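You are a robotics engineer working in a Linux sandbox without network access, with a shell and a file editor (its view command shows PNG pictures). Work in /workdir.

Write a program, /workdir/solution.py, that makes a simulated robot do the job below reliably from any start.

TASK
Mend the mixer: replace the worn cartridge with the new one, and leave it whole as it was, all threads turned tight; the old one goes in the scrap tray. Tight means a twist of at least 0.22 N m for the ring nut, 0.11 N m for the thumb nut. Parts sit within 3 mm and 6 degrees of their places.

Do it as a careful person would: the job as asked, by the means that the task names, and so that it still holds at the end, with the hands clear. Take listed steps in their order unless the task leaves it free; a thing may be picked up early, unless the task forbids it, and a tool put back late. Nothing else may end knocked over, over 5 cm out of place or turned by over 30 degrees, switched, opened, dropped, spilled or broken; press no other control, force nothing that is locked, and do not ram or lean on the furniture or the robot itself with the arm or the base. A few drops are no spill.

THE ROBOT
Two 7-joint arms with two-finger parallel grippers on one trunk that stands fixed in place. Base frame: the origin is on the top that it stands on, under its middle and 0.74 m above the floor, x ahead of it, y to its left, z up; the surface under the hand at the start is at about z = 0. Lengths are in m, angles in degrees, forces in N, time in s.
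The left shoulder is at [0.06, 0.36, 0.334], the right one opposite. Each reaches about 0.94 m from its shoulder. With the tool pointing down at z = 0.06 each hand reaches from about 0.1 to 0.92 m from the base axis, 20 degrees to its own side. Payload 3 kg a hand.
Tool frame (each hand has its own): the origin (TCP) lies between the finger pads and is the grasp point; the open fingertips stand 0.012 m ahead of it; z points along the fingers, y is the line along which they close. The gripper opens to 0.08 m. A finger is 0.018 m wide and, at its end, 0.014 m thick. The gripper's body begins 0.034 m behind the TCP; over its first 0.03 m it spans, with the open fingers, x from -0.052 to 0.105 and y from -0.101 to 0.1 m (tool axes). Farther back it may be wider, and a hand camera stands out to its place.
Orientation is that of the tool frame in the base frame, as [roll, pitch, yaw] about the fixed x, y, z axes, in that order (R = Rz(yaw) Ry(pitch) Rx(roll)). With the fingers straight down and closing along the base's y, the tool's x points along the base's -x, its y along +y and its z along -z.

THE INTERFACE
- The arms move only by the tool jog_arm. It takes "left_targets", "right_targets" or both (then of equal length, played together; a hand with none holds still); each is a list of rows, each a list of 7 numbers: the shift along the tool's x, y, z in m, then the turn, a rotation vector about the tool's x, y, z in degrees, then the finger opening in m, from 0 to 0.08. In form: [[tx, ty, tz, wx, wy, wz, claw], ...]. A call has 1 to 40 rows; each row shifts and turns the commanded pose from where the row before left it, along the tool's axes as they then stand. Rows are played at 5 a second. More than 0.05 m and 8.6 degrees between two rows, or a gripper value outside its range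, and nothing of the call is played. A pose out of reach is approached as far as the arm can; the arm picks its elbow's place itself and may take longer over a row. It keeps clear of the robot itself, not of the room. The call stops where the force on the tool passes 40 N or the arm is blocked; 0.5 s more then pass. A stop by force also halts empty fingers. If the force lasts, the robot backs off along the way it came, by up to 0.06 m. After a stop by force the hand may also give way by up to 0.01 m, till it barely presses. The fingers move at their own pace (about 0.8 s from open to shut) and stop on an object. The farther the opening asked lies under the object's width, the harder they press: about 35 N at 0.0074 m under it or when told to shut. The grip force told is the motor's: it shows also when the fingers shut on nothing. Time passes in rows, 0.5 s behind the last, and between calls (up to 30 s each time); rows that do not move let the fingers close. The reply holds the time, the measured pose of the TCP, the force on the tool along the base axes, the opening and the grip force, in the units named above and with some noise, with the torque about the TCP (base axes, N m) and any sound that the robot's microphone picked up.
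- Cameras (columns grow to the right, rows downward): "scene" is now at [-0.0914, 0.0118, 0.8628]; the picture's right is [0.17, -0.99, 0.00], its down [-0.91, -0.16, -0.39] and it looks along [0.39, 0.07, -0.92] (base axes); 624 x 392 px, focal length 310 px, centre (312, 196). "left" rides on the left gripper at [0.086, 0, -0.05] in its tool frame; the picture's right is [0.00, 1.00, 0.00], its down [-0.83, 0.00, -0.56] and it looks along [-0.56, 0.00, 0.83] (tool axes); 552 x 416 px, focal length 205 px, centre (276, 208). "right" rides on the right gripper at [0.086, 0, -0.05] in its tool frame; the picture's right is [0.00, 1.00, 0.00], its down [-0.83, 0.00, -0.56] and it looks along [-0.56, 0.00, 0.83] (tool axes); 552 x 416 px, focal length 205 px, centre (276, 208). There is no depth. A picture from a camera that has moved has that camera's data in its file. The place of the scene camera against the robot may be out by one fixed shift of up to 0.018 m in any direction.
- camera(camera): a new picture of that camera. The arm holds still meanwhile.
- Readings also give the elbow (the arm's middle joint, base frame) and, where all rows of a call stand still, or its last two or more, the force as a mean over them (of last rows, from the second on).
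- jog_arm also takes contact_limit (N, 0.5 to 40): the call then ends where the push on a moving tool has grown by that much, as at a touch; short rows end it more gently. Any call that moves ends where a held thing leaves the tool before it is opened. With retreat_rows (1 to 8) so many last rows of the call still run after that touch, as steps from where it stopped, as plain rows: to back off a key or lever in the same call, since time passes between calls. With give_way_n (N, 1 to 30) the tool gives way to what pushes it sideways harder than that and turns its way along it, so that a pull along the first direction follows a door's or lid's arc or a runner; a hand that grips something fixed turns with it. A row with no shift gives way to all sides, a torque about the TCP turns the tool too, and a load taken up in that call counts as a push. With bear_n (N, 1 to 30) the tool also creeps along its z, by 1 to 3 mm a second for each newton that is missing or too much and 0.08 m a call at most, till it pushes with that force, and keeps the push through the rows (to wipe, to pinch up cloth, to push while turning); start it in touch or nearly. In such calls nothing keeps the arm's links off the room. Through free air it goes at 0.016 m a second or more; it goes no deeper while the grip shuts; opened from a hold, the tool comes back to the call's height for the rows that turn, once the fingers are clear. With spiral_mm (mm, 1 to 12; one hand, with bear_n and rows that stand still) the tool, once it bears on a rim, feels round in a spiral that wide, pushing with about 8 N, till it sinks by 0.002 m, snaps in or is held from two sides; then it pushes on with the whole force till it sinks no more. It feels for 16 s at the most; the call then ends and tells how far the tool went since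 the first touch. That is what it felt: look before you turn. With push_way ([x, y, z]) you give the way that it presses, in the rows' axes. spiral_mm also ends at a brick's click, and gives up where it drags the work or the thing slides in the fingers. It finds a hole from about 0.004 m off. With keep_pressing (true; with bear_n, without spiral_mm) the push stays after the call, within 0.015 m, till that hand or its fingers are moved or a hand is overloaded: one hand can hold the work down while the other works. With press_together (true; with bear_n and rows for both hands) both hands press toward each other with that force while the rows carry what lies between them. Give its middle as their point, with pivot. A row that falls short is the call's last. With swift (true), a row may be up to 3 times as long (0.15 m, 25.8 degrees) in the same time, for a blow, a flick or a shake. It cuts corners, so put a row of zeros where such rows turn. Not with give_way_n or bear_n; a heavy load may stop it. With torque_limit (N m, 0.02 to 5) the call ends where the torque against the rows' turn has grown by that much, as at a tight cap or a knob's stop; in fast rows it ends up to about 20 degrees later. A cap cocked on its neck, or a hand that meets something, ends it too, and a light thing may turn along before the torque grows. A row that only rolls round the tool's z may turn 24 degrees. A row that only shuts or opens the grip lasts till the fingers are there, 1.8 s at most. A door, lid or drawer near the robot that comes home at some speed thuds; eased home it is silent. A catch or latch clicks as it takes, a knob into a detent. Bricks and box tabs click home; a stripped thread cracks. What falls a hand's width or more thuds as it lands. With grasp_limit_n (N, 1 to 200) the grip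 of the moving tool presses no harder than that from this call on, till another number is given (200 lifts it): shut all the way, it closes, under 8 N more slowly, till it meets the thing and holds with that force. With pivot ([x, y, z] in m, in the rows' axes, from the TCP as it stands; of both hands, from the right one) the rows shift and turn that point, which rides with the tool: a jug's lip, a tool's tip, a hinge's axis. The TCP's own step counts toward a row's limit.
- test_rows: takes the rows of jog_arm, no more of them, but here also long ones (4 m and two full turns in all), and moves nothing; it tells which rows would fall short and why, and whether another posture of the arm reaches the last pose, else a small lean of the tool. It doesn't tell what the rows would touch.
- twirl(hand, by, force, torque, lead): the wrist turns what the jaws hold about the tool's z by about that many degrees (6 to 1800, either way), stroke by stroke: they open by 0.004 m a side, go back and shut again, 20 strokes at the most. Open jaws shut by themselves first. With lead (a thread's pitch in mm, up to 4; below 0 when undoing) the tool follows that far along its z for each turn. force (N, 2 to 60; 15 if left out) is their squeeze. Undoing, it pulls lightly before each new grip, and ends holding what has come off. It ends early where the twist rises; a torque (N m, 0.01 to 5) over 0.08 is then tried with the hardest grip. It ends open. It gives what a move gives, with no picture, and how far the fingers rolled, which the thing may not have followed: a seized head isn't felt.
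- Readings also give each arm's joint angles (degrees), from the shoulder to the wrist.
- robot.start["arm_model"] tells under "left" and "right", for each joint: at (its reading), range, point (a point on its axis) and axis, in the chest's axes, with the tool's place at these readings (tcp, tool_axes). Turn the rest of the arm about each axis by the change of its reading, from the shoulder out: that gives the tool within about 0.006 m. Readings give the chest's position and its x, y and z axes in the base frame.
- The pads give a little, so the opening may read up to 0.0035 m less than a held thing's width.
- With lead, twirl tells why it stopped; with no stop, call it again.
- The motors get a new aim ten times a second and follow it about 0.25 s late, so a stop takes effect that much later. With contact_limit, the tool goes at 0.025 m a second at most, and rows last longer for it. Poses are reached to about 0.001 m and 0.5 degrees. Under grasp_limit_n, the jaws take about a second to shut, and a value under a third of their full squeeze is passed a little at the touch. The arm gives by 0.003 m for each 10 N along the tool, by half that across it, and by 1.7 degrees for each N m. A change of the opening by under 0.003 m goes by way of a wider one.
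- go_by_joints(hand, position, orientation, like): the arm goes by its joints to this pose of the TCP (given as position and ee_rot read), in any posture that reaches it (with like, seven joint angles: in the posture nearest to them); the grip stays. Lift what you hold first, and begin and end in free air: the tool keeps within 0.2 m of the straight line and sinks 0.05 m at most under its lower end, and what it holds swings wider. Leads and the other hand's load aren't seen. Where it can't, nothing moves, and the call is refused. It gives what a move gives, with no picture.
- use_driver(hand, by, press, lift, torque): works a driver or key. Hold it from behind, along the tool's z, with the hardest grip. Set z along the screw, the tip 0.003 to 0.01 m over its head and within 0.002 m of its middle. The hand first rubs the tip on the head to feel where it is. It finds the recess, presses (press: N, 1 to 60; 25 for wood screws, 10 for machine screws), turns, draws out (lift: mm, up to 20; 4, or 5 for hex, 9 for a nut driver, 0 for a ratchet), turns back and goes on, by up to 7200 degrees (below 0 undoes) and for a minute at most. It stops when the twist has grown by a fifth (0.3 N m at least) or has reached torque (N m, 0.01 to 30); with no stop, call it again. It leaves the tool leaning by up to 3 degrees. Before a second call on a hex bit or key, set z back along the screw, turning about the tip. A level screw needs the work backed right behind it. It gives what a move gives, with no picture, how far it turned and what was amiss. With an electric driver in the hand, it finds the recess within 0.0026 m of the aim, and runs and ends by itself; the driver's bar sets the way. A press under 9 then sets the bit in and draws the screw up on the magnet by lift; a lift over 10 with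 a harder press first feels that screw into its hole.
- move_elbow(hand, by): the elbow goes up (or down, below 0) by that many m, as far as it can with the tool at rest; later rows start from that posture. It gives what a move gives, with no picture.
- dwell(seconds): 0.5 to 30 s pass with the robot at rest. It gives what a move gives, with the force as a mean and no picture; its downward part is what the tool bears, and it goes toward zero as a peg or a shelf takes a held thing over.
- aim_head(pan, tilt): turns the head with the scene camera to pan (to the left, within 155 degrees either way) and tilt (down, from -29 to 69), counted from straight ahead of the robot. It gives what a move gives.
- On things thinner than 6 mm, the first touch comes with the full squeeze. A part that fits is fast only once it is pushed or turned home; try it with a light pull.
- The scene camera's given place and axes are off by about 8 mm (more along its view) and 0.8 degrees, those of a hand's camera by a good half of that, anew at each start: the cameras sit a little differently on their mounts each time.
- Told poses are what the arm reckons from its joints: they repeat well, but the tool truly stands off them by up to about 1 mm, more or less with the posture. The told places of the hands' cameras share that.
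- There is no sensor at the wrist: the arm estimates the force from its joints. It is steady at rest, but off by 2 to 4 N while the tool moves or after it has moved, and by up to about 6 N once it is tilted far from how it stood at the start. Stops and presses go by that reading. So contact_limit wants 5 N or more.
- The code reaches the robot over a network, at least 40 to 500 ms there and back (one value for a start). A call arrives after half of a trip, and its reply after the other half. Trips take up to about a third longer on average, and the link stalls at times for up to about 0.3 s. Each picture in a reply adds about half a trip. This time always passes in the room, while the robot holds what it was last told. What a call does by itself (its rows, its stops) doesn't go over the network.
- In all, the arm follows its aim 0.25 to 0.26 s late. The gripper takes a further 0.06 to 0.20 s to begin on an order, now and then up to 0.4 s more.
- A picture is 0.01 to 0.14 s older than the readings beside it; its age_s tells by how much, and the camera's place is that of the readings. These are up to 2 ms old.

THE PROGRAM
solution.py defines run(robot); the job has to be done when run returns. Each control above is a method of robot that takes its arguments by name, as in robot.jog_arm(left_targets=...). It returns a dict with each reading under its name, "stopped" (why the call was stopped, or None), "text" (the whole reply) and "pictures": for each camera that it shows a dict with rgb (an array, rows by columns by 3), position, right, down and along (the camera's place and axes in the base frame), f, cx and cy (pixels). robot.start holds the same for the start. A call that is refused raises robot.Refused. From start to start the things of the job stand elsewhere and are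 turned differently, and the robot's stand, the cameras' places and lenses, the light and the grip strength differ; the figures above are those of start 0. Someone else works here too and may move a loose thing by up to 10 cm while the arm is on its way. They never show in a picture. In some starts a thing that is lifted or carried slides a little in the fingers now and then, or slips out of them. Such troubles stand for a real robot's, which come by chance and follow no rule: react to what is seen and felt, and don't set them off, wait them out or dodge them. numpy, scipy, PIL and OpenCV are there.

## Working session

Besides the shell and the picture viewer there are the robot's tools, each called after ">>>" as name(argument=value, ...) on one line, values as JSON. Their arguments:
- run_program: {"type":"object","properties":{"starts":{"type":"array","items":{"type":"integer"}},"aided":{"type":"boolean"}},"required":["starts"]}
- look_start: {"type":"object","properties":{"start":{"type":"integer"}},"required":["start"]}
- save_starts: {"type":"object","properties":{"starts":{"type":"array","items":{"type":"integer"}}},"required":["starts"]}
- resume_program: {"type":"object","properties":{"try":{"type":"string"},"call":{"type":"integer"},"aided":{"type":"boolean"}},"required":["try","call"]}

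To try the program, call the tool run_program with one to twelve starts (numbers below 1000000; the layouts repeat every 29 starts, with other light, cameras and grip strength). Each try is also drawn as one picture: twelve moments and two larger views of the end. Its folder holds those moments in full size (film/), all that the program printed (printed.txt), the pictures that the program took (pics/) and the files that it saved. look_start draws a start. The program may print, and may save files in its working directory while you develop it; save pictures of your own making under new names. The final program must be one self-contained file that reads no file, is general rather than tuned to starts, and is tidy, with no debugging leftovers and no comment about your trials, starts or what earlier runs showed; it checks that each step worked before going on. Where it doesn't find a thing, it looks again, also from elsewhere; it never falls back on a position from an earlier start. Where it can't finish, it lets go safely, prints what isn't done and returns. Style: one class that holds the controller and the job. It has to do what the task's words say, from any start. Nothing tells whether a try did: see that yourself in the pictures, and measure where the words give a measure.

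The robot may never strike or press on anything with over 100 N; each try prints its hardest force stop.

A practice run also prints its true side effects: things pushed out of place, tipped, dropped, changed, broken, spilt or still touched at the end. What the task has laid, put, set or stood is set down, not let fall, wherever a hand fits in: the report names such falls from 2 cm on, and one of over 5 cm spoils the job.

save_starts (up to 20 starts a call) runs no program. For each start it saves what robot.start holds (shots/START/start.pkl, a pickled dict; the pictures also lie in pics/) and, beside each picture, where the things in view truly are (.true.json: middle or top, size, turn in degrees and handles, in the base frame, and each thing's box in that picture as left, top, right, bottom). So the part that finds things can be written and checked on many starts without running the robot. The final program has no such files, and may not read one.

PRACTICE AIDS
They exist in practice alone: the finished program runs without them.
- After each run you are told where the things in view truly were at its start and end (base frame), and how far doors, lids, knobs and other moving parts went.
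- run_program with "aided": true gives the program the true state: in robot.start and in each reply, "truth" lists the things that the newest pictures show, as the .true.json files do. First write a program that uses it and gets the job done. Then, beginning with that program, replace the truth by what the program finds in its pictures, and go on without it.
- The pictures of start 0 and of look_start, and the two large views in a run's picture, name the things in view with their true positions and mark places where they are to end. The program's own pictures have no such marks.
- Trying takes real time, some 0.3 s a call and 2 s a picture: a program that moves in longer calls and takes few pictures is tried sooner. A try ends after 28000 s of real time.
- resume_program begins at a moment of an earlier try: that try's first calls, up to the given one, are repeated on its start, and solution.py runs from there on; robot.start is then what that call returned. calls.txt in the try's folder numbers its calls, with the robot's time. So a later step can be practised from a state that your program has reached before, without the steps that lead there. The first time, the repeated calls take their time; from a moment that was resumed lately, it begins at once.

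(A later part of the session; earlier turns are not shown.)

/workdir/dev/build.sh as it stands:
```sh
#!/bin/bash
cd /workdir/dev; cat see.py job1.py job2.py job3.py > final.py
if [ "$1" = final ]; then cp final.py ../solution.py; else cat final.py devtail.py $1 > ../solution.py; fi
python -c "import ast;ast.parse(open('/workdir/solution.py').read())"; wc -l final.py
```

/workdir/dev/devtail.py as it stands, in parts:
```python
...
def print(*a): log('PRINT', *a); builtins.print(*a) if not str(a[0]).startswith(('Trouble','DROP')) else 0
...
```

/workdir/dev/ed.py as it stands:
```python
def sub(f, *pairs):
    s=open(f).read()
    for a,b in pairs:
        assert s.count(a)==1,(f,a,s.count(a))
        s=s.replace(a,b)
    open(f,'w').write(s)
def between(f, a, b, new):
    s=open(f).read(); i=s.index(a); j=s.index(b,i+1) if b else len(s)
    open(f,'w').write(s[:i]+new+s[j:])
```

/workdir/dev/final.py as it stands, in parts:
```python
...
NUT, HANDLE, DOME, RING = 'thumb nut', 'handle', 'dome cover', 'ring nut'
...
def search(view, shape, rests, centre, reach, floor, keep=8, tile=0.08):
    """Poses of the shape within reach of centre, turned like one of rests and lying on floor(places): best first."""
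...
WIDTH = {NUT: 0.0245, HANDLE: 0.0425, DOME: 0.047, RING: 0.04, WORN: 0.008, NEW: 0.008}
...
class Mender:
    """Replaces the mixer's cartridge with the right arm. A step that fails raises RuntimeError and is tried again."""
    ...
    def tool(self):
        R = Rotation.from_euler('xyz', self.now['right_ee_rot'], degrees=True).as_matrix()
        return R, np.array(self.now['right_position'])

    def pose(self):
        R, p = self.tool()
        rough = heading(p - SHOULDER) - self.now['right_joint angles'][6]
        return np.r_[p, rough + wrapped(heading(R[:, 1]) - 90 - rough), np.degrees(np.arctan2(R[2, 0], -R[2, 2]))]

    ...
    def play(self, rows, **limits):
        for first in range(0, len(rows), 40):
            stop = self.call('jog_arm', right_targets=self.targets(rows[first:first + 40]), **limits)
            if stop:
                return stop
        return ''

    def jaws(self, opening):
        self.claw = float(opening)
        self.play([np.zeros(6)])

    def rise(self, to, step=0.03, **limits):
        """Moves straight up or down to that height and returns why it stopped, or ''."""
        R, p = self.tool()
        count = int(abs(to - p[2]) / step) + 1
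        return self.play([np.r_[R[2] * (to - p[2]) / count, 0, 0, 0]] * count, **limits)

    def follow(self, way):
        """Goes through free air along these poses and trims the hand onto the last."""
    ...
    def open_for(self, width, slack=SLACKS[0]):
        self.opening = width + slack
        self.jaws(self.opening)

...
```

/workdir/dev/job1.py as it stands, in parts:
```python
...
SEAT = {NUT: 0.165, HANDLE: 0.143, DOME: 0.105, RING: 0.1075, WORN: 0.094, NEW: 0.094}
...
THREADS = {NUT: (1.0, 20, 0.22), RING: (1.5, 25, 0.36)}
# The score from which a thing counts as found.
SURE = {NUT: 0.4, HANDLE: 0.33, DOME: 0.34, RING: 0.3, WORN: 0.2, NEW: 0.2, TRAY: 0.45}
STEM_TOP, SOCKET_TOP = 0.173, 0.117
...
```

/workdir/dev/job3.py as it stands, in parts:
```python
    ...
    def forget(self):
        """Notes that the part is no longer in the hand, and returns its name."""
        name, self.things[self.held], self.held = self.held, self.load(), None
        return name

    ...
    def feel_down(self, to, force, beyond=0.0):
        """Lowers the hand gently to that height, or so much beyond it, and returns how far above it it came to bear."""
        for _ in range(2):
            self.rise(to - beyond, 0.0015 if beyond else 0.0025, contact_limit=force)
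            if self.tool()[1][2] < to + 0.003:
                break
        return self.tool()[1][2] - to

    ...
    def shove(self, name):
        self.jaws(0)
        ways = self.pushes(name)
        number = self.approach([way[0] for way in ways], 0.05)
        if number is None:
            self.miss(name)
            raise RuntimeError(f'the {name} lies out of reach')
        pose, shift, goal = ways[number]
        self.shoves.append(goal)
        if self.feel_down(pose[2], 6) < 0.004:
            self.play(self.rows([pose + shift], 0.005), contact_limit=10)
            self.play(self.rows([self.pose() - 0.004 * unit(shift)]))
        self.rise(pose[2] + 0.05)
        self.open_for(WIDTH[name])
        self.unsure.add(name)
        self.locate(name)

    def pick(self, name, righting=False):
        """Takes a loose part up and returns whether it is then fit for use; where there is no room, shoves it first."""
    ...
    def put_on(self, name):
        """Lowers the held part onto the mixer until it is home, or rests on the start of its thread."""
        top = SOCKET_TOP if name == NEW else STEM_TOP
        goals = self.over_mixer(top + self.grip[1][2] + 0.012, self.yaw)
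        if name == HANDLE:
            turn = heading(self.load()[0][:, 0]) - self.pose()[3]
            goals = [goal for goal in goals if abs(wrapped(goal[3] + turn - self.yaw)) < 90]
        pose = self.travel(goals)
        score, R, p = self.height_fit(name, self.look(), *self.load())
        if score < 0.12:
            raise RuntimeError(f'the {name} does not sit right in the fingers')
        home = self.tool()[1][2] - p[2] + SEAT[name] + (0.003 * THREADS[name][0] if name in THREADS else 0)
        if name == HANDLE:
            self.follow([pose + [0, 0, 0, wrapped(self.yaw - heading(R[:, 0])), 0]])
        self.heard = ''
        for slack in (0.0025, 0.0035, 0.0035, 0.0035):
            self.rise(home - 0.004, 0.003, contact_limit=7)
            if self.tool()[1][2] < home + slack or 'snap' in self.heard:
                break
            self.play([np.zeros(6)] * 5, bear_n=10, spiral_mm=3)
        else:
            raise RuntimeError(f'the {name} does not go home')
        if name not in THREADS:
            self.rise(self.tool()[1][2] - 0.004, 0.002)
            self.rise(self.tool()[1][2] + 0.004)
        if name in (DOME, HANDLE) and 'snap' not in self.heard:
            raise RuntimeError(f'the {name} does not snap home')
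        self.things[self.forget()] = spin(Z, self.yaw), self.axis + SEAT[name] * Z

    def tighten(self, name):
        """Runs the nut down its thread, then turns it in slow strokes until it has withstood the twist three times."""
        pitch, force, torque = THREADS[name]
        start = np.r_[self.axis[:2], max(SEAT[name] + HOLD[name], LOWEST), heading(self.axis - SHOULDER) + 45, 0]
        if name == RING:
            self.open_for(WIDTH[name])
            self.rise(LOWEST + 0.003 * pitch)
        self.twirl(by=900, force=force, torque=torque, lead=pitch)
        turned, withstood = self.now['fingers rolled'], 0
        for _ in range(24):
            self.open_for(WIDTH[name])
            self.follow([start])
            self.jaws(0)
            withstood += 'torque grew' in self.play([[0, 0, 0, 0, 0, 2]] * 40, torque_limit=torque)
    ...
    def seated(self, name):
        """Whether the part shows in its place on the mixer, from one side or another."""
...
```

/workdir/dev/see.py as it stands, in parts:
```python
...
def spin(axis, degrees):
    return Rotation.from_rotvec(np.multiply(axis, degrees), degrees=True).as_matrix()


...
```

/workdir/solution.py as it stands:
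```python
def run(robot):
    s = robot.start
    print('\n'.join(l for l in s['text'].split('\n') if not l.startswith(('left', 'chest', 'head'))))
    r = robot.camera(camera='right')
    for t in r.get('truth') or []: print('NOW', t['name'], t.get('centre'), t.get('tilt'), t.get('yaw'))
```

```bash
cd /workdir; python - <<'E'
import glob,re,collections
c=collections.Counter()
for f in sorted(glob.glob('runs/0[34]*/log.txt')):
    top='';sub=''
    for l in open(f):
        if re.match(r'(install|remove|scrap|survey|withdraw)',l): top=' '.join(l.split(' t=')[0].split())
        m=re.match(r'\s+(put_on|take_off|tighten|seated|set_down|pick|shove|locate)',l)
        if m: sub=l.split(' t=')[0].strip()[:18]
        for w in ('pop','snap','click','crack','thud','clink'):
            if re.search(r'\b'+w,l) and '>' in l: c[(w,top,sub)]+=1
for k,v in sorted(c.items()):
    if k[0]!='thud': print(k,v)
E
grep -h -A8 "put_on dome" runs/042*/log.txt | grep ">" | grep -v "= " | cut -c1-230 | head -30; grep -h -A8 "put_on new" runs/042*/log.txt | grep ">" | grep -v "= " | cut -c1-230 | head -20; cat dev/t_seat.py | head -40; cat dev/x2.py
```

```text
('pop', 'install dome cover', 'put_on dome cover') 7
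('pop', 'remove dome cover', 'take_off dome cove') 80
('pop', 'remove handle', 'take_off handle') 81
('snap', 'install dome cover', 'put_on dome cover') 48
('snap', 'install handle', 'put_on handle') 45
('snap', 'remove handle', 'take_off handle') 1
    > jog_arm {'contact_limit': 7} t=756.1 [ 0.3721  0.1802  0.1407 -0.3    -0.2   ] F=[-0.3, 0.5, 0.2] gap=0.0466  TRUE rel [ -0.1  -0.2 -17.7] tilt 0 yaw -90.0 snap stopped in row 29 (right hand): TOUCH
    > jog_arm {'contact_limit': 7} t=739.2 [ 0.3211  0.2302  0.1401 -0.3002 -0.1   ] F=[-2.8, -1.3, 1.0] gap=0.0464  TRUE rel [  0.9  -0.2 -17.1] tilt 0 yaw -90.0 snap stopped in row 29 (right hand): TOUCH
  > jog_arm {} t=742.8 [ 0.3211  0.2302  0.1401 -0.3002 -0.1   ] F=[-0.3, 0.5, 0.6] gap=0.0694   pop 
    > jog_arm {'contact_limit': 7} t=760.3 [ 0.3226  0.13    0.1403 -0.1     0.    ] F=[-0.1, -2.0, 1.9] gap=0.0462  TRUE rel [ -0.6   0.  -17.3] tilt 0 yaw -90.0 snap stopped in row 29 (right hand): TOUCH
    > jog_arm {'contact_limit': 7} t=781.5 [ 0.3734  0.2299  0.14    0.     -0.    ] F=[1.1, 0.0, 2.1] gap=0.0465  TRUE rel [ -1.4   0.1 -17. ] tilt 0 yaw -90.0 snap stopped in row 28 (right hand): TOUCH
    > jog_arm {'contact_limit': 7} t=683.9 [ 0.3217  0.1298  0.1401 -0.3998 -0.1   ] F=[-3.3, -2.9, 0.5] gap=0.0466  TRUE rel [  0.3   0.2 -17.1] tilt 0 yaw -89.0 snap stopped in row 29 (right hand): TOUCH
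    > jog_arm {'contact_limit': 7} t=744.5 [0.3714 0.1798 0.1397 0.4    0.    ] F=[-0.2, 1.1, 0.0] gap=0.0465  TRUE rel [  0.6   0.2 -16.7] tilt 0 yaw -89.0 snap stopped in row 29 (right hand): TOUCH
    > jog_arm {'contact_limit': 7} t=838.6 [ 0.3724  0.1797  0.1407 -0.1    -0.1   ] F=[-0.8, -2.0, 1.6] gap=0.0466  TRUE rel [ -0.4   0.3 -17.7] tilt 0 yaw -90.0 snap stopped in row 29 (right hand): TOUCH
    > jog_arm {'contact_limit': 7} t=710.3 [ 0.2715  0.1801  0.1406 -0.5997  0.1   ] F=[-3.8, -2.4, 0.2] gap=0.0465  TRUE rel [  0.5  -0.1 -17.6] tilt 0 yaw -90.0 snap stopped in row 28 (right hand): TOUCH
    > jog_arm {'contact_limit': 7} t=701.5 [ 0.3209  0.1799  0.1399 -0.0995 -0.3   ] F=[-1.9, -2.1, -1.8] gap=0.0462  TRUE rel [  1.1   0.1 -16.9] tilt 0 yaw -60.0 snap stopped in row 29 (right hand): TOUCH
    > jog_arm {'contact_limit': 7} t=741.9 [ 0.3724  0.1297  0.1402 -0.6    -0.1   ] F=[0.0, 1.4, 1.8] gap=0.0464  TRUE rel [ -0.4   0.3 -17.2] tilt 0 yaw -90.0 snap stopped in row 29 (right hand): TOUCH
    > jog_arm {'contact_limit': 7} t=783.8 [ 0.3712  0.08    0.1412 -0.0995 -0.3   ] F=[-0.5, 0.1, 2.3] gap=0.0462  TRUE rel [  0.8   0.  -17.2] tilt 3 yaw -99.0  stopped in row 28 (right hand): TOUCH
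    > jog_arm {'bear_n': 10, 'spiral_mm': 3} t=785.4 [ 0.3705  0.08    0.1401  0.1021 -0.4   ] F=[-1.9, -0.1, 1.4] gap=0.0462  TRUE rel [  1.5   0.  -17.1] tilt 0 yaw -99.0 snap stopped in row 5 (right hand): it sank and bears aga
    > jog_arm {'contact_limit': 7} t=786.6 [ 0.3705  0.08    0.1401  0.0028 -0.4   ] F=[-0.9, -0.6, 1.8] gap=0.0462  TRUE rel [  1.5   0.  -17.1] tilt 0 yaw -99.0  stopped in row 2 (right hand): TOUCH
    > jog_arm {'contact_limit': 7} t=684.3 [ 0.3731  0.1795  0.1404 -0.6     0.    ] F=[-0.2, 1.9, -0.7] gap=0.0465  TRUE rel [ -1.1   0.5 -17.4] tilt 0 yaw -90.0 snap stopped in row 28 (right hand): TOUCH
    > jog_arm {'contact_limit': 7} t=525.1 [ 0.3731  0.1801  0.1497  0.2003 -0.2   ] F=[1.3, 1.1, 1.6] gap=0.0071  TRUE rel [ -1.1  -0.1 -15.7] tilt 0 yaw 167.0  stopped in row 14 (right hand): TOUCH
    > jog_arm {'contact_limit': 7} t=489.6 [ 0.3219  0.2303  0.1498  0.0005 -0.1   ] F=[-1.0, -0.4, 1.2] gap=0.007  TRUE rel [  0.1  -0.3 -15.8] tilt 0 yaw -114.0  stopped in row 14 (right hand): TOUCH
    > jog_arm {'contact_limit': 7} t=523.5 [ 0.3219  0.1303  0.1491 -0.2    -0.1   ] F=[-0.3, -1.3, 1.6] gap=0.0071  TRUE rel [  0.1  -0.3 -15.1] tilt 0 yaw 94.0  stopped in row 14 (right hand): TOUCH
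    > jog_arm {'contact_limit': 7} t=545.3 [ 0.3731  0.2303  0.1498  0.0002 -0.1   ] F=[1.6, -1.2, 1.3] gap=0.007  TRUE rel [ -1.1  -0.3 -15.8] tilt 0 yaw 72.0  stopped in row 14 (right hand): TOUCH
    > jog_arm {'contact_limit': 7} t=467.1 [ 0.322   0.1302  0.1506 -0.6     0.    ] F=[-0.9, -1.3, 2.3] gap=0.0074  TRUE rel [  0.   -0.2 -16.6] tilt 1 yaw -176.0  stopped in row 13 (right hand): TOUCH
    > jog_arm {'contact_limit': 7} t=497.3 [0.3717 0.1799 0.1495 0.1    0.3   ] F=[-0.1, -0.4, 1.6] gap=0.0071  TRUE rel [ -0.7   0.1 -15.5] tilt 0 yaw 119.0  stopped in row 14 (right hand): TOUCH
    > jog_arm {'contact_limit': 7} t=573.9 [ 0.3724  0.1795  0.1498 -0.6     0.1   ] F=[-0.4, -1.2, 1.0] gap=0.0073  TRUE rel [  0.6   0.5 -15.8] tilt 1 yaw 172.0  stopped in row 14 (right hand): TOUCH
    > jog_arm {'contact_limit': 7} t=480.0 [ 0.272   0.1797  0.1496 -0.3     0.    ] F=[-1.0, -1.5, 1.0] gap=0.007  TRUE rel [  0.    0.3 -15.6] tilt 0 yaw -174.0  stopped in row 13 (right hand): TOUCH
    > jog_arm {'contact_limit': 7} t=484.1 [ 0.3222  0.1804  0.1501 -0.4     0.    ] F=[-0.8, 0.5, -0.5] gap=0.0071  TRUE rel [ -0.2  -0.4 -16.1] tilt 0 yaw 141.0  stopped in row 13 (right hand): TOUCH
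    > jog_arm {'contact_limit': 7} t=517.3 [ 0.3714  0.1298  0.1496 -0.3     0.    ] F=[-1.1, -1.0, 1.5] gap=0.0072  TRUE rel [  1.6   0.2 -15.6] tilt 0 yaw -138.0  stopped in row 14 (right hand): TOUCH
    > jog_arm {'contact_limit': 7} t=532.6 [ 0.3715  0.0798  0.1498  0.2002 -0.1   ] F=[-0.2, 0.5, 1.3] gap=0.0071  TRUE rel [  0.5   0.2 -15.8] tilt 0 yaw -13.0  stopped in row 14 (right hand): TOUCH
    > jog_arm {'contact_limit': 7} t=472.2 [0.3728 0.1796 0.1502 0.     0.    ] F=[0.9, 1.5, 0.5] gap=0.0071  TRUE rel [ -0.8   0.4 -16.2] tilt 0 yaw -60.0  stopped in row 13 (right hand): TOUCH
from t_part import *
SEAT={NUT:0.165,HANDLE:0.143,DOME:0.105,RING:0.1075,WORN:0.094,NEW:0.094}
def get(r,kind,name):
    fs=glob.glob(f"{r}/v*_{kind}_{TN[name].replace(' ','')}.pkl")
    if not fs: return None,None
    d=load(fs[-1]); return d,remounted(analyse(d),cal[r][:7])
def st(a): a=np.array(a); return 'n %d mean %s std %s min %s max %s'%(len(a),a.mean(0).round(2),a.std(0).round(2),a.min(0).round(2),a.max(0).round(2))
R_=[r for r in cal if '028' not in r]
for name in (NUT,HANDLE,DOME,RING,NEW):
  for kind in ('near','far'):
    rec=[]
    for r in R_:
        d,v=get(r,kind,name)
        if d is None or tr(d,TN[name]) is None: continue
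        t=tr(d,TN[name]); Rt=spin(Z,t['yaw']+90) if name==HANDLE else LEVEL
        tc=np.array(t['centre'])+(Rt@[0.033,0,0] if name==HANDLE else 0); tc[2]=0
        s,T,q=refine([v],SHAPES[name],Rt,tc+[0.001,-0.001,0],0.004,(X,Y),[Z]*(name==HANDLE))
        fw=unit(v['axes'][:,2]*[1,1,0]); e=(q-tc-np.r_[cal[r][7:9]-truth(r,'thumb nut')['centre'][:2],0])*1000
        rec.append([s,e@fw,e@np.cross(Z,fw)])
    print(kind,name,st(rec))
nxt={NUT:HANDLE,HANDLE:DOME,DOME:RING,RING:WORN}
for name,kind,pic in [(n,'done',n) for n in (NUT,HANDLE,DOME,RING,NEW)]+[(n,'on',n) for n in (NUT,HANDLE,DOME,RING,WORN)]+[(n,'on',m) for n,m in nxt.items()]:
    rec=[]
    for r in R_:
        d,v=get(r,kind,pic)
        if d is None: continue
        x=cal[r]; p=np.r_[x[7:9],SEAT[name]]; R=spin(Z,np.degrees(x[9]))
        s,T,q=refine([v],SHAPES[name],R,p,0.008,(Z,),[Z]*(name==HANDLE))
        rec.append([s,(q-p)[2]*1000,yawof(T@R.T)])
    print(kind,pic,'look for',name,st(rec))

import random
TRIES = 3
class Torture(Dev):
    """Dev only: drops parts during carries, then recovers them."""
    armed = False
    def follow(self, way):
        if self.held and self.armed and len(way) > 3:
            self.armed = False
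            rows = self.rows(way)[:38]; k = self.rng.randrange(max(len(rows) - 2, 1)); T = self.targets(rows[:k + 5] + [np.zeros(6)] * 2)
            for t in T[k:k + 3]: t[6] = min(self.gap + 0.008, 0.08)
            log('DROP', self.held, 'row', k, 'of', len(rows))
            self.call('jog_arm', right_targets=T); self.jaws(0)
        return super().follow(way)
    budget = 10 ** 9
    def look(self):
        if self.n > self.budget: raise RuntimeError('over budget')
        return super().look()
    def recover(self, name):
        if name == WORN: return self.scrap()
        self.fetch(name); self.set_down()
    def trial(self, name, outward):
        if name == WORN:
            self.insist(self.take_off, WORN) if self.on_mixer(self.things[WORN][1]) else self.insist(lambda: (self.locate(WORN), self.pick(WORN)))
            outward = True
        else: self.insist(self.fetch, name)
        try:
            self.armed = not outward
            self.travel(self.over_mixer(STEM_TOP + HOLD[name] + 0.015 - 0.056 * (name in (WORN, NEW)), self.yaw))
            self.armed = True
            self.set_down()
        except RuntimeError as e: log('PRINT dropped:', e)
        self.armed = False
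        if self.held: self.free_hand(); print('RESULT', name, 'not dropped'); return True
        self.budget = self.n + 45; t0 = self.now['time_s']; c0 = time.process_time()
        try: self.insist(self.locate, name)
        except RuntimeError: pass
        t = dict(self.truth.get(_TN[name], {})); e = self.err(name)
        try: self.insist(self.recover, name); ok = True
        except RuntimeError as ex: ok = False
        self.budget = 10 ** 9
        print('RESULT', name, 'landed', t.get('centre'), 'tilt', t.get('tilt'), 'OK' if ok else 'FAILED', 'in %.0f s cpu %.0f' % (self.now['time_s'] - t0, time.process_time() - c0), e)
        return ok
    def run(self):
        self.rng = random.Random(int(self.robot.start['pictures']['scene']['rgb'].sum()))
        self.insist(self.stow_left_arm); self.insist(self.survey)
        for name in (NUT, HANDLE, DOME, RING): self.insist(self.remove, name)
        self.insist(self.locate, TRAY)
        names = [NEW, HANDLE, self.rng.choice([RING, DOME, NUT]), self.rng.choice([NEW, HANDLE])]; self.rng.shuffle(names); lost = set()
        for name in [WORN] + names:
            if name in lost: continue
            log('TRIAL', name)
            try: ok = self.trial(name, self.rng.random() < 0.5)
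            except RuntimeError as e: print('RESULT', name, 'LOST', e); ok = False
            if not ok: lost.add(name)
            if self.held: self.forget(); self.jaws(0.06)
            self.unsure -= {n for n in self.unsure if n in self.things and n == TRAY}
        self.withdraw()
def run(robot):
    j = Torture(robot)
    try: j.run()
    except Exception: print(traceback.format_exc())
    print('t', j.now['time_s'], 'pictures', j.n, 'lowest elbow', j.elbow, 'cpu %.0f' % time.process_time())
```

```bash
cd /workdir; python - <<'E'
import glob,re,collections
for f in sorted(glob.glob('runs/0[34]*/log.txt')):
    L=open(f).read().split('\n')
    for i,l in enumerate(L):
        if 'put_on dome' in l:
            blk=L[i:i+14]
            k=[j for j,b in enumerate(blk) if 'install handle' in b]
            blk=blk[:k[0]] if k else blk
            if any(re.search(r'\bpop',b) for b in blk):
                print('==',f)
                for b in blk:
                    if re.search('> jog|refine|PRINT',b): print(re.sub(' +',' ',b)[:200])
E
grep -h -A6 "take_off dome" runs/042*/log.txt | grep "> jog" | cut -c1-200 | head -12;  grep -h -A6 "take_off handle" runs/042*/log.txt | grep "> jog" | cut -c1-200 | head -12
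```

```text
== runs/036_start24/log.txt
 refine (0.39 lean 0 [0.3222 0.03 0.186 ]) moved [-0. 0.8 0.8] turn 0.0
 > jog_arm {'contact_limit': 7} t=663.3 [ 0.3218 0.0295 0.1623 -0. 0. ] F=[1.3, 2.1, 2.2] gap=0.0462 TRUE rel [ -0.8 0.5 -17.3] tilt 1 yaw -60.0 stopped in row 22 (right hand): TOUCH
 > jog_arm {'bear_n': 10, 'spiral_mm': 3} t=666.6 [ 0.3229 0.0295 0.1401 -0.1 0. ] F=[2.2, 0.1, 1.9] gap=0.0459 TRUE rel [ -0.9 0.5 -17.1] tilt 0 yaw -60.0 snap stopped in row 5 (right hand): it sank 
 > jog_arm {'contact_limit': 7} t=667.7 [ 0.3228 0.0295 0.1399 -0.0002 -0.1 ] F=[1.5, 1.0, 1.1] gap=0.0459 TRUE rel [ -0.8 0.5 -16.9] tilt 0 yaw -60.0 pop stopped in row 2 (right hand): TOUCH
 > jog_arm {} t=668.8 [ 0.3229 0.0296 0.14 -0.0002 -0.1 ] F=[-2.2, -3.3, 15.5] gap=0.0459 TRUE rel [ -0.9 0.4 -17. ] tilt 0 yaw -60.0 snap 
 refine (0.30 lean 0 [0.322 0.0301 0.1065]) moved [-0. 0.2 1.5] turn -0.0
== runs/037_start17/log.txt
 refine (0.28 lean 1 [0.3712 0.1803 0.1862]) moved [-0. -0.1 0.9] turn 0.0
 > jog_arm {'contact_limit': 7} t=955.2 [ 0.3705 0.1802 0.1398 -0.0002 0.1 ] F=[-1.6, -1.2, 1.3] gap=0.0464 TRUE rel [ 1.5 -0.2 -16.8] tilt 0 yaw -95.0 snap stopped in row 29 (right hand): TOUCH
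 > jog_arm {} t=958.8 [ 0.3715 0.1803 0.1412 0.0005 -0.3 ] F=[-0.4, 0.7, 2.3] gap=0.0674 pop 
 refine (0.33 lean 0 [0.3716 0.1793 0.103 ]) moved [-0. -0.9 -2. ] turn -0.0
== runs/038_start36/log.txt
 refine (0.41 lean 0 [0.3722 0.0798 0.1856]) moved [-0. -0.2 0.6] turn -0.0
 > jog_arm {'contact_limit': 7} t=643.4 [ 0.3716 0.0801 0.1403 -0. -0.3 ] F=[0.0, 1.3, 1.6] gap=0.0466 TRUE rel [ 0.4 -0.1 -17.3] tilt 0 yaw -90.0 snap stopped in row 29 (right hand): TOUCH
 > jog_arm {} t=646.5 [ 0.3727 0.0804 0.1402 0. -0.3 ] F=[-0.3, 2.0, 1.6] gap=0.0666 pop 
 refine (0.35 lean 0 [0.3715 0.0798 0.1067]) moved [-0. 0.2 1.7] turn -0.0
== runs/038_start37/log.txt
 refine (0.35 lean 0 [0.3718 0.0803 0.1854]) moved [0. 0.4 0.1] turn 0.0
 > jog_arm {'contact_limit': 7} t=724.2 [ 0.3716 0.0799 0.1404 -0.2995 0.1 ] F=[-0.7, -2.4, 0.2] gap=0.0466 TRUE rel [ 0.4 0.1 -17.4] tilt 0 yaw -90.0 snap stopped in row 29 (right hand): TOUCH
 > jog_arm {} t=727.7 [ 0.3717 0.08 0.1413 -0.3 0. ] F=[-1.3, -2.2, -0.4] gap=0.0675 pop 
 refine (0.34 lean 0 [0.3716 0.0806 0.1057]) moved [0. 0.2 0.7] turn -0.0
== runs/042_start42/log.txt
 refine (0.39 lean 0 [0.3222 0.2305 0.186 ]) moved [0. 0.5 1. ] turn 0.0
 > jog_arm {'contact_limit': 7} t=739.2 [ 0.3211 0.2302 0.1401 -0.3002 -0.1 ] F=[-2.8, -1.3, 1.0] gap=0.0464 TRUE rel [ 0.9 -0.2 -17.1] tilt 0 yaw -90.0 snap stopped in row 29 (right hand): TOUCH
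 > jog_arm {} t=742.8 [ 0.3211 0.2302 0.1401 -0.3002 -0.1 ] F=[-0.3, 0.5, 0.6] gap=0.0694 pop 
 refine (0.38 lean 0 [0.3216 0.2306 0.1032]) moved [-0. 0.2 -1.8] turn 0.0
== runs/043_start42/log.txt
 refine (0.40 lean 0 [0.3219 0.2314 0.1849]) moved [ 0. 0.6 -0. ] turn -0.0
 > jog_arm {'contact_limit': 7} t=758.7 [ 0.322 0.23 0.1405 -0.201 0.3 ] F=[-1.1, 1.7, 1.5] gap=0.0464 TRUE rel [ 0. 0. -17.5] tilt 0 yaw -89.0 snap stopped in row 28 (right hand): TOUCH
 > jog_arm {} t=762.1 [ 0.3216 0.2304 0.1408 -0.2 0. ] F=[-0.7, 0.2, 0.2] gap=0.0694 pop 
 refine (0.33 lean 0 [0.3217 0.2302 0.1033]) moved [-0. -0.2 -1.7] turn -0.0
== runs/046_start111/log.txt
 refine (0.34 lean 0 [0.3219 0.0287 0.187 ]) moved [ 0. -0.7 2.2] turn 0.0
 > jog_arm {'contact_limit': 7} t=801.4 [ 0.3226 0.0303 0.1404 0.1003 -0.1 ] F=[2.7, 4.6, 0.1] gap=0.0466 TRUE rel [ -0.6 -0.3 -17.4] tilt 0 yaw -90.0 snap stopped in row 28 (right hand): TOUCH
 > jog_arm {} t=805.2 [ 0.3225 0.0303 0.1403 0.1003 -0.1 ] F=[0.3, 1.4, 0.1] gap=0.0686 pop 
 refine (0.31 lean 0 [0.3221 0.0302 0.1048]) moved [-0. 0.9 -0.2] turn -0.0
    > jog_arm {'contact_limit': 8} t=266.1 [ 0.3725  0.1804  0.1398 -0.1003 -0.2   ] F=[1.0, -0.2, 0.4] gap=0.0687    
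    > jog_arm {'contact_limit': 35} t=273.9 [ 0.372   0.1802  0.1482  0.2    -0.    ] F=[0.9, 0.8, 0.4] gap=0.0462  TRUE rel [  0.   -0.2 -17.2] tilt 0 yaw -90.0 pop 
    > jog_arm {'contact_limit': 8} t=248.8 [0.3215 0.2309 0.141  0.     0.1   ] F=[-1.0, 0.4, 1.2] gap=0.0688    
    > jog_arm {'contact_limit': 35} t=253.5 [ 0.3212  0.23    0.1482 -0.0021 -0.4   ] F=[-0.5, 0.0, -0.6] gap=0.0467  TRUE rel [  0.8   0.  -17.2] tilt 0 yaw -90.0 pop 
    > jog_arm {'contact_limit': 8} t=279.1 [ 0.322   0.1299  0.1405 -0.      0.    ] F=[-0.7, -0.6, 1.3] gap=0.0687    
    > jog_arm {'contact_limit': 35} t=285.6 [ 0.3215  0.1296  0.1484 -0.2     0.    ] F=[-1.4, -0.6, 0.0] gap=0.0466  TRUE rel [  0.5   0.4 -17.4] tilt 0 yaw -90.0 pop 
    > jog_arm {'contact_limit': 8} t=283.8 [0.3735 0.2297 0.1406 0.     0.4   ] F=[0.7, 0.3, 0.9] gap=0.0687    
    > jog_arm {'contact_limit': 35} t=289.4 [ 0.3736  0.2298  0.1489  0.0002 -0.1   ] F=[2.0, -0.9, -0.2] gap=0.0465  TRUE rel [ -1.6   0.2 -17.9] tilt 0 yaw -90.0 pop 
    > jog_arm {'contact_limit': 8} t=244.3 [ 0.3213  0.1303  0.1406 -0.2995  0.3   ] F=[-0.2, -1.7, 1.3] gap=0.0688    
    > jog_arm {'contact_limit': 35} t=250.7 [ 0.3228  0.1304  0.1478 -0.2995  0.3   ] F=[-1.2, -1.4, 2.2] gap=0.0466  TRUE rel [ -0.8   0.6 -16.8] tilt 0 yaw -90.0 pop 
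    > jog_arm {'contact_limit': 8} t=250.2 [ 0.3711  0.1796  0.1406  0.4    -0.2   ] F=[0.5, -0.2, 0.7] gap=0.0688    
    > jog_arm {'contact_limit': 35} t=254.6 [ 0.3712  0.1797  0.1485 -0.1005  0.3   ] F=[0.2, 0.3, -0.8] gap=0.0465  TRUE rel [  0.8   0.3 -17.5] tilt 0 yaw -90.0 pop 
    > jog_arm {'contact_limit': 8} t=218.6 [0.3726 0.1805 0.1578 0.0997 0.2   ] F=[0.6, 0.7, -0.4] gap=0.0646    
    > jog_arm {'contact_limit': 35} t=223.8 [ 0.3723  0.1807  0.1656 -0.3005 -0.3   ] F=[0.4, 0.1, -1.8] gap=0.0425  TRUE rel [-33.3   0.3  -1.6] tilt 0 yaw -90.0 pop 
    > jog_arm {'contact_limit': 8} t=209.9 [ 0.322   0.2303  0.1577 -0.3002  0.1   ] F=[-1.0, 0.2, 0.0] gap=0.0643    
    > jog_arm {'contact_limit': 35} t=214.6 [0.3215 0.2306 0.165  0.2    0.    ] F=[-1.2, -0.3, -1.3] gap=0.0426  TRUE rel [-32.5   0.4  -1. ] tilt 0 yaw -90.0 pop 
    > jog_arm {'contact_limit': 8} t=234.5 [ 0.3214  0.1299  0.1576 -0.4     0.    ] F=[0.0, 0.9, 0.9] gap=0.0643    
    > jog_arm {'contact_limit': 35} t=242.3 [ 0.3214  0.1303  0.1647 -0.4     0.    ] F=[0.0, -0.6, -1.3] gap=0.0428  TRUE rel [-32.4  -0.3  -0.7] tilt 0 yaw -90.0 pop 
    > jog_arm {'contact_limit': 8} t=235.4 [0.373  0.2296 0.1575 0.0005 0.1   ] F=[0.6, -0.8, 1.5] gap=0.0642    
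    > jog_arm {'contact_limit': 35} t=241.1 [ 0.3729  0.2294  0.166   0.0003 -0.2   ] F=[0.0, -0.6, -0.1] gap=0.0428  TRUE rel [-33.9  -0.4  -1. ] tilt 0 yaw -90.0 pop 
    > jog_arm {'contact_limit': 8} t=209.7 [0.3221 0.1303 0.1578 0.1    0.    ] F=[-0.1, -0.2, 0.9] gap=0.0644    
    > jog_arm {'contact_limit': 35} t=214.2 [ 0.3223  0.1299  0.1647 -0.399  -0.3   ] F=[-0.8, -1.4, -0.6] gap=0.0428  TRUE rel [-33.3   0.1  -1.7] tilt 0 yaw -90.0 pop 
    > jog_arm {'contact_limit': 8} t=212.2 [0.3709 0.1792 0.1573 0.2005 0.1   ] F=[0.3, -0.2, 1.0] gap=0.0642    
    > jog_arm {'contact_limit': 35} t=217.8 [ 0.371   0.1793  0.1656 -0.2007 -0.2   ] F=[-0.6, -0.8, -1.0] gap=0.0428  TRUE rel [-32.    0.7  -1.6] tilt 0 yaw -90.0 pop 
```

```bash
cd /workdir; grep -n " 801.4 s\| 855.4 s\| 856.5 s" runs/046_start111/calls.txt; cat > dev/x3.py <<'E'

import random
def run(robot):
    j = Mender(robot); rng = random.Random(1)
    gap = robot.start['right_finger_gap']; name = DOME if gap > 0.045 else HANDLE
    p0 = j.pose(); ax = np.array([0.322, 0.03]); j.claw = 0.0
    def say(tag):
        s = f"{tag}[z{j.tool()[1][2]*1000:.1f} F{j.now['right_force'][2]:.0f} {j.heard}]"; j.heard = ''; return s
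    for trial in range(24):
        variant = 'ABC'[trial % 3]; out = []
        if trial:
            j.follow([np.r_[ax + [rng.uniform(-.001, .001), rng.uniform(-.001, .001)], p0[2] + 0.0003, p0[3], 0]])
            j.jaws(0); out.append(say('grip'))
        z = j.tool()[1][2]
        if trial < 4:
            for k in range(8):
                j.play([[0, 0, -0.0005, 0, 0, 0]]); h = j.heard; out.append(say('pull'))
                if h: break
        j.rise(z + 0.008, 0.002); out.append(say('up'))
        j.follow([np.r_[ax + [rng.uniform(-.001, .001), rng.uniform(-.001, .001)], z + 0.012, p0[3], 0]])
        j.rise(p0[2] - 0.004, 0.003, contact_limit=7); out.append(say('touch'))
        m0 = j.tool()[1][2]
        j.rise(m0 - 0.004, 0.002); out.append(say('press'))
        if variant == 'A': j.rise(j.tool()[1][2] + 0.004); out.append(say('back'))
        if variant == 'B': j.rise(2 * j.tool()[1][2] - m0 + 0.0025); out.append(say('back'))
        j.open_for(WIDTH[name]); out.append(say('open'))
        j.rise(z + 0.02); out.append(say('away'))
        builtins.print(variant, ' '.join(out))
E
cd dev; ./build.sh x3.py
```

```text
336:336 801.4 s jog_arm
371:371 855.4 s jog_arm
372:372 856.5 s jog_arm
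1268 final.py
```

>>> resume_program(try="046_start111", call=336)

```text
start 111: the program ran to its end; ended at 1136 s after 251 calls; force stops 0; side effects: none; picture: runs/053_start111/film.png
truly, at the start (base frame, m): new cartridge middle [0.306, 0.14, 0.04], turned -77.0 degrees; dome cover middle [0.322, 0.03, 0.123], turned -90.0 degrees; mixer handle middle [0.289, 0.03, 0.156], turned -90.0 degrees; thumb nut middle [0.322, 0.03, 0.174], turned -90.0 degrees; scrap top [0.326, -0.185, 0.004], turned -49.0 degrees; leaflet middle [0.584, 0.023, 0.133], turned -92.0 degrees; scrap tray middle [0.326, -0.185, 0.014], turned -49.0 degrees
truly, at the end (base frame, m): new cartridge middle [0.322, 0.03, 0.133], turned 167.0 degrees; ring nut middle [0.322, 0.03, 0.12], turned -107.0 degrees; dome cover middle [0.322, 0.03, 0.123], turned -89.0 degrees; mixer handle middle [0.417, -0.419, 0.013], turned -90.0 degrees; thumb nut middle [0.539, -0.326, 0.009], turned -89.0 degrees; worn cartridge middle [0.34, -0.174, 0.044], turned -90.0 degrees; scrap top [0.326, -0.185, 0.004], turned -49.0 degrees; scrap tray middle [0.326, -0.185, 0.014], turned -49.0 degrees; leaflet middle [0.584, 0.023, 0.133], turned -92.0 degrees
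ay[z160.4 F-1 ]
B grip[z140.2 F-0 ] up[z148.3 F2 ] touch[z139.7 F6 ] press[z139.1 F12 snap] back[z139.1 F9 ] open[z139.2 F2 pop] away[z158.1 F-0 ]
C grip[z141.3 F2 snap] up[z148.0 F-2 pop] touch[z147.5 F1 ] press[z145.4 F4 ] open[z145.4 F1 ] away[z160.0 F-0 ]
A grip[z140.6 F1 ] up[z148.0 F1 ] touch[z146.7 F-0 ] press[z144.7 F5 ] back[z146.9 F-1 ] open[z146.7 F-1 ] away[z161.0 F0 ]
B grip[z140.5 F0 ] up[z148.4 F-0 ] touch[z147.4 F-1 ] press[z145.4 F7 ] back[z145.4 F7 ] open[z145.3 F-0 ] away[z158.9 F0 ]
C grip[z140.6 F0 snap] up[z149.2 F1 pop] touch[z140.7 F1 snap] press[z140.5 F13 ] open[z140.4 F-1 pop] away[z156.8 F0 ]
A grip[z141.2 F0 snap] up[z149.1 F-1 pop] touch[z141.0 F0 snap] press[z141.0 F14 ] back[z141.0 F-0 ] open[z141.0 F1 ] away[z161.0 F1 ]
B grip[z141.0 F2 pop] up[z149.2 F0 ] touch[z141.2 F1 snap] press[z141.2 F12 ] back[z141.2 F6 ] open[z141.2 F2 ] away[z159.4 F2 ]
C grip[z141.4 F2 pop] up[z149.4 F-2 ] touch[z148.8 F3 ] press[z148.2 F12 ] open[z148.0 F2 ] away[z158.5 F1 ]
A grip[z141.0 F0 ] up[z148.1 F2 ] touch[z140.0 F1 snap] press[z140.0 F11 ] back[z140.0 F1 ] open[z140.8 F2 pop] away[z160.8 F1 ]
B grip[z141.2 F1 snap] up[z148.9 F0 pop] touch[z141.3 F2 snap] press[z141.2 F15 ] back[z141.2 F9 ] open[z141.2 F2 ] away[z159.5 F2 ]
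C grip[z141.0 F0 ] up[z148.4 F-0 pop] touch[z145.2 F2 ] press[z143.5 F7 snap] open[z143.5 F3 ] away[z158.0 F-1 ]
A grip[z140.2 F1 ] up[z148.4 F1 pop] touch[z140.4 F-2 snap] press[z140.4 F9 ] back[z140.4 F-4 ] open[z140.3 F0 ] away[z161.3 F1 ]
B grip[z140.8 F0 ] up[z148.4 F2 pop] touch[z140.6 F-0 snap] press[z140.6 F12 ] back[z140.6 F2 ] open[z139.5 F2 ] away[z160.6 F1 ]
C grip[z140.9 F2 ] up[z148.2 F3 pop] touch[z140.8 F0 snap] press[z140.8 F11 ] open[z140.8 F1 ] away[z157.1 F-0 ]
A grip[z140.8 F1 pop] up[z148.9 F-0 ] touch[z141.2 F-0 snap] press[z141.2 F12 ] back[z141.2 F-2 ] open[z142.2 F2 ] away[z160.0 F-1 ]
B grip[z141.3 F2 ] up[z149.5 F1 pop] touch[z141.8 F1 ] press[z141.7 F8 snap] back[z141.7 F3 ] open[z141.6 F2 ] away[z160.3 F0 ]
C grip[z140.9 F2 pop] up[z148.4 F0 ] touch[z141.8 F1 ] press[z140.9 F12 snap] open[z140.9 F2 ] away[z157.1 F-1 ]
A grip[z140.9 F1 pop] up[z149.0 F-0 ] touch[z141.1 F3 snap] press[z141.1 F13 ] back[z141.1 F3 ] open[z141.3 F-0 ] away[z160.7 F-0 ]
B grip[z140.8 F-0 pop] up[z149.1 F1 ] touch[z141.4 F-2 snap] press[z141.4 F9 ] back[z141.4 F3 ] open[z141.3 F0 ] away[z159.4 F0 ]
C grip[z141.3 F2 pop] up[z149.4 F-0 ] touch[z141.6 F-0 snap] press[z141.5 F10 ] open[z141.5 F-0 ] away[z157.8 F0 ]
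```

>>> resume_program(try="046_start111", call=372)

```text
start 111: the program ran to its end; ended at 1207 s after 268 calls; force stops 0; side effects: none; picture: runs/054_start111/film.png
truly, at the start (base frame, m): new cartridge middle [0.306, 0.14, 0.04], turned -77.0 degrees; dome cover middle [0.322, 0.03, 0.123], turned -90.0 degrees; mixer handle middle [0.289, 0.03, 0.156], turned -90.0 degrees; thumb nut middle [0.322, 0.03, 0.174], turned -90.0 degrees; scrap top [0.326, -0.185, 0.004], turned -49.0 degrees; leaflet middle [0.584, 0.023, 0.133], turned -92.0 degrees; scrap tray middle [0.326, -0.185, 0.014], turned -49.0 degrees
truly, at the end (base frame, m): new cartridge middle [0.322, 0.03, 0.133], turned 167.0 degrees; ring nut middle [0.322, 0.03, 0.12], turned -107.0 degrees; dome cover middle [0.322, 0.03, 0.123], turned -90.0 degrees; mixer handle middle [0.289, 0.03, 0.156], turned -91.0 degrees; thumb nut middle [0.539, -0.326, 0.009], turned -89.0 degrees; worn cartridge middle [0.34, -0.174, 0.044], turned -90.0 degrees; scrap top [0.326, -0.185, 0.004], turned -49.0 degrees; leaflet middle [0.584, 0.023, 0.133], turned -92.0 degrees; scrap tray middle [0.326, -0.185, 0.014], turned -49.0 degrees
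2 F-0 ]
B grip[z158.1 F2 ] up[z166.2 F2 pop] touch[z158.1 F1 snap] press[z158.1 F16 ] back[z158.1 F5 ] open[z158.0 F1 ] away[z177.3 F1 ]
C grip[z157.4 F1 pop] up[z165.5 F-1 ] touch[z158.5 F0 snap] press[z158.5 F11 ] open[z158.4 F1 ] away[z174.0 F1 ]
A grip[z158.0 F-1 ] up[z165.8 F-0 pop] touch[z158.0 F-1 snap] press[z158.0 F11 ] back[z158.0 F0 ] open[z158.0 F1 ] away[z178.6 F-0 ]
B grip[z157.9 F1 ] up[z165.8 F2 pop] touch[z164.0 F1 ] press[z162.9 F14 snap] back[z162.9 F10 ] open[z162.9 F2 ] away[z175.8 F1 ]
C grip[z157.9 F0 pop] up[z166.1 F1 ] touch[z159.3 F1 ] press[z158.2 F13 snap] open[z158.2 F1 ] away[z174.6 F-0 ]
A grip[z158.1 F0 ] up[z165.3 F-0 pop] touch[z158.1 F-1 ] press[z157.9 F17 snap] back[z157.9 F1 ] open[z157.9 F1 ] away[z179.2 F2 ]
B grip[z158.1 F3 pop] up[z166.0 F-3 ] touch[z159.8 F0 ] press[z158.8 F14 snap] back[z158.8 F10 ] open[z158.8 F1 ] away[z176.4 F-2 ]
C grip[z157.4 F0 pop] up[z166.2 F-1 ] touch[z162.2 F2 ] press[z158.8 F4 ] open[z158.7 F0 ] away[z177.0 F-1 ]
A grip[z157.6 F-0 ] up[z165.9 F-0 ] touch[z156.6 F1 snap] press[z156.6 F18 ] back[z156.6 F3 ] open[z156.5 F1 ] away[z177.9 F1 ]
B grip[z157.1 F2 pop] up[z165.8 F0 ] touch[z165.7 F-2 ] press[z162.9 F2 ] back[z162.7 F2 ] open[z162.4 F2 ] away[z177.4 F1 ]
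C grip[z158.4 F2 ] up[z165.5 F-2 ] touch[z157.3 F1 snap] press[z157.3 F11 ] open[z157.2 F1 ] away[z174.5 F-0 ]
A grip[z158.2 F2 ] up[z165.9 F1 pop] touch[z159.3 F1 ] press[z158.3 F10 snap] back[z158.4 F-1 pop] open[z158.4 F1 snap] away[z179.1 F-0 ]
B grip[z159.3 F7 snap] up[z165.1 F-1 pop] touch[z159.4 F-1 snap] press[z159.4 F10 ] back[z159.4 F3 ] open[z159.4 F3 ] away[z178.7 F0 ]
C grip[z157.8 F-2 ] up[z165.5 F2 pop] touch[z157.9 F2 snap] press[z157.9 F13 ] open[z157.8 F2 ] away[z174.4 F1 ]
A grip[z157.7 F1 pop] up[z165.3 F-0 ] touch[z157.8 F-1 snap] press[z157.8 F14 ] back[z157.8 F-2 ] open[z157.8 F0 ] away[z177.4 F2 ]
B grip[z158.1 F-1 ] up[z166.0 F-1 pop] touch[z158.0 F-1 ] press[z158.1 F6 snap] back[z158.1 F-1 ] open[z158.0 F0 ] away[z176.9 F-2 ]
C grip[z157.3 F1 ] up[z164.3 F-1 pop] touch[z157.5 F1 snap] press[z157.5 F15 ] open[z157.4 F2 ] away[z173.4 F1 ]
A grip[z157.9 F2 pop] up[z165.9 F0 ] touch[z158.8 F-2 snap] press[z158.8 F12 ] back[z158.8 F-3 ] open[z158.8 F1 ] away[z178.4 F-1 ]
B grip[z157.9 F1 pop] up[z166.0 F0 ] touch[z158.5 F0 snap] press[z158.5 F16 ] back[z158.5 F6 ] open[z158.5 F1 ] away[z176.7 F-0 ]
C grip[z157.7 F1 pop] up[z166.0 F2 ] touch[z158.2 F1 snap] press[z158.2 F18 ] open[z158.1 F1 ] away[z174.1 F1 ]
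```

```bash
cd /workdir/dev; python - <<'E'
from ed import sub
import glob
def where(a):
    fs=[f for f in ('see.py','job1.py','job2.py','job3.py') if a in open(f).read()]; assert len(fs)==1,(a,fs); return fs[0]
def s(a,b): sub(where(a),(a,b))
s("""# The score from which a thing counts as found.
""","""# The parts that snap on, each with the height of its top face when seated.
CATCHES = {DOME: 0.1402, HANDLE: 0.1651}
# The score from which a thing counts as found.
""")
s("""            self.rise(self.tool()[1][2] + 0.004)
        if name in (DOME, HANDLE) and 'snap' not in self.heard:
            raise RuntimeError(f'the {name} does not snap home')
        self.things[self.forget()] = spin(Z, self.yaw), self.axis + SEAT[name] * Z
""","""        self.things[self.forget()] = spin(Z, self.yaw), self.axis + SEAT[name] * Z

    def press_home(self, name):
        \"\"\"Pushes the part into its catch with the fingertips, since letting go of it can spring it loose.\"\"\"
        above = np.r_[self.axis[:2], CATCHES[name] + 0.019, self.pose()[3], 0]
        self.follow([above])
        self.jaws(0.02)
        for _ in range(3):
            self.feel_down(above[2] - 0.007, 7, 0.005)
            self.rise(self.tool()[1][2] - 0.004, 0.002)
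            self.follow([above])
            if self.heard.rfind('snap') > self.heard.rfind('pop'):
                return
        raise RuntimeError(f'the {name} does not snap home')
""")
s("""        self.open_for(WIDTH[name])
        if not self.seated(name):
""","""        self.open_for(WIDTH[name])
        if name in CATCHES:
            self.press_home(name)
        if not self.seated(name):
""")
E
cat > x3.py <<'E'

import random
def run(robot):
    j = Mender(robot); rng = random.Random(2)
    gap = robot.start['right_finger_gap']; name = DOME if gap > 0.045 else HANDLE
    p0 = j.pose(); ax = np.array([0.322, 0.03]); j.claw = 0.0
    call = j.call; trace = []
    def traced(control, **a):
        r = call(control, **a)
        if j.now.get('heard'): trace.append(repr(j.now['heard']))
        trace.append('%.1f/%.0f' % (j.tool()[1][2] * 1000, j.now['right_force'][2])); return r
    j.call = traced
    def say(tag):
        s = f"{tag}[{j.heard}]"; return s
    for trial in range(14):
        out = []; j.heard = ''
        j.axis = np.r_[ax + [rng.uniform(-.001, .001), rng.uniform(-.001, .001)], 0]
        if trial:
            j.follow([np.r_[j.axis[:2], p0[2] + 0.0003, p0[3], 0]]); j.jaws(0)
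        z = j.tool()[1][2]
        j.rise(z + 0.006, 0.002); out.append(say('was latched')); j.heard = ''
        j.rise(p0[2] - 0.004 + 0.005 * (trial % 2), 0.003, contact_limit=7)
        if trial % 2 == 0: j.rise(j.tool()[1][2] - 0.004, 0.002)
        j.open_for(WIDTH[name]); out.append(say('open')); trace.clear()
        try: j.press_home(name)
        except RuntimeError as e: out.append(str(e))
        out.append(' '.join(trace)); j.open_for(WIDTH[name])
        builtins.print(trial, ' '.join(out))
E
./build.sh x3.py
```

```text
1282 final.py
```

>>> resume_program(try="046_start111", call=336)

```text
start 111: the program ran to its end; ended at 1080 s after 210 calls; force stops 0; side effects: none; picture: runs/055_start111/film.png
truly, at the start (base frame, m): new cartridge middle [0.306, 0.14, 0.04], turned -77.0 degrees; dome cover middle [0.322, 0.03, 0.123], turned -90.0 degrees; mixer handle middle [0.289, 0.03, 0.156], turned -90.0 degrees; thumb nut middle [0.322, 0.03, 0.174], turned -90.0 degrees; scrap top [0.326, -0.185, 0.004], turned -49.0 degrees; leaflet middle [0.584, 0.023, 0.133], turned -92.0 degrees; scrap tray middle [0.326, -0.185, 0.014], turned -49.0 degrees
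truly, at the end (base frame, m): new cartridge middle [0.322, 0.03, 0.133], turned 167.0 degrees; ring nut middle [0.322, 0.03, 0.12], turned -107.0 degrees; dome cover middle [0.322, 0.03, 0.123], turned -89.0 degrees; thumb nut middle [0.539, -0.326, 0.009], turned -89.0 degrees; worn cartridge middle [0.34, -0.174, 0.044], turned -90.0 degrees; scrap top [0.326, -0.185, 0.004], turned -49.0 degrees; scrap tray middle [0.326, -0.185, 0.014], turned -49.0 degrees; leaflet middle [0.584, 0.023, 0.133], turned -92.0 degrees
0 was latched[pop] open[snappop] 155.8/1 158.8/0 158.8/1 158.8/0 'snap' 153.6/2 153.5/14 155.2/2 158.0/1 158.9/0
1 was latched[pop] open[snap] 159.1/2 159.0/2 153.8/2 153.6/14 155.2/2 158.5/1 159.5/0
2 was latched[pop] open[snap] 155.6/1 158.8/-0 158.7/0 153.8/1 153.7/14 154.6/1 158.9/0
3 was latched[pop] open[snap] 159.0/0 160.2/2 159.0/-1 158.9/-0 153.9/-1 153.7/14 155.0/1 158.9/0
4 was latched[pop] open[snap] 154.7/-0 158.5/2 159.4/3 159.4/2 153.7/2 153.6/15 154.9/0 158.6/1 159.4/1
5 was latched[pop] open[] 158.9/1 158.8/1 'snap' 153.6/-0 153.4/14 155.5/1 158.6/-1 159.0/1
6 was latched[pop] open[snappop] 155.3/2 158.4/1 159.1/1 158.9/3 'snap' 153.8/2 153.6/15 155.1/2 157.9/-0 159.7/0
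7 was latched[pop] open[snap] 159.4/1 159.3/1 159.3/1 153.7/2 153.5/14 155.5/2 158.1/1 159.4/3
8 was latched[pop] open[snap] 155.7/1 157.9/1 158.7/0 158.6/1 153.7/2 153.4/15 155.2/0 159.3/0
9 was latched[pop] open[] 158.4/1 158.9/-1 158.9/-1 'snap' 153.7/2 153.5/15 155.1/2 158.1/0 159.9/1
10 was latched[pop] open[snap] 155.4/0 159.4/2 159.1/1 159.0/1 153.7/4 153.5/17 155.1/2 158.5/-0 159.7/-0
11 was latched[pop] open[] 158.8/-1 159.7/1 159.6/1 159.2/0 'snap' 153.6/0 153.4/12 155.6/1 158.6/1 158.5/1
12 was latched[pop] open[snappop] 155.5/1 158.5/0 158.4/1 159.6/-0 'snap' 153.7/1 153.5/14 155.0/1 158.8/1
13 was latched[pop] open[snap] 159.1/-1 159.1/-1 153.7/2 153.5/15 155.0/1 158.7/0 159.3/1
```

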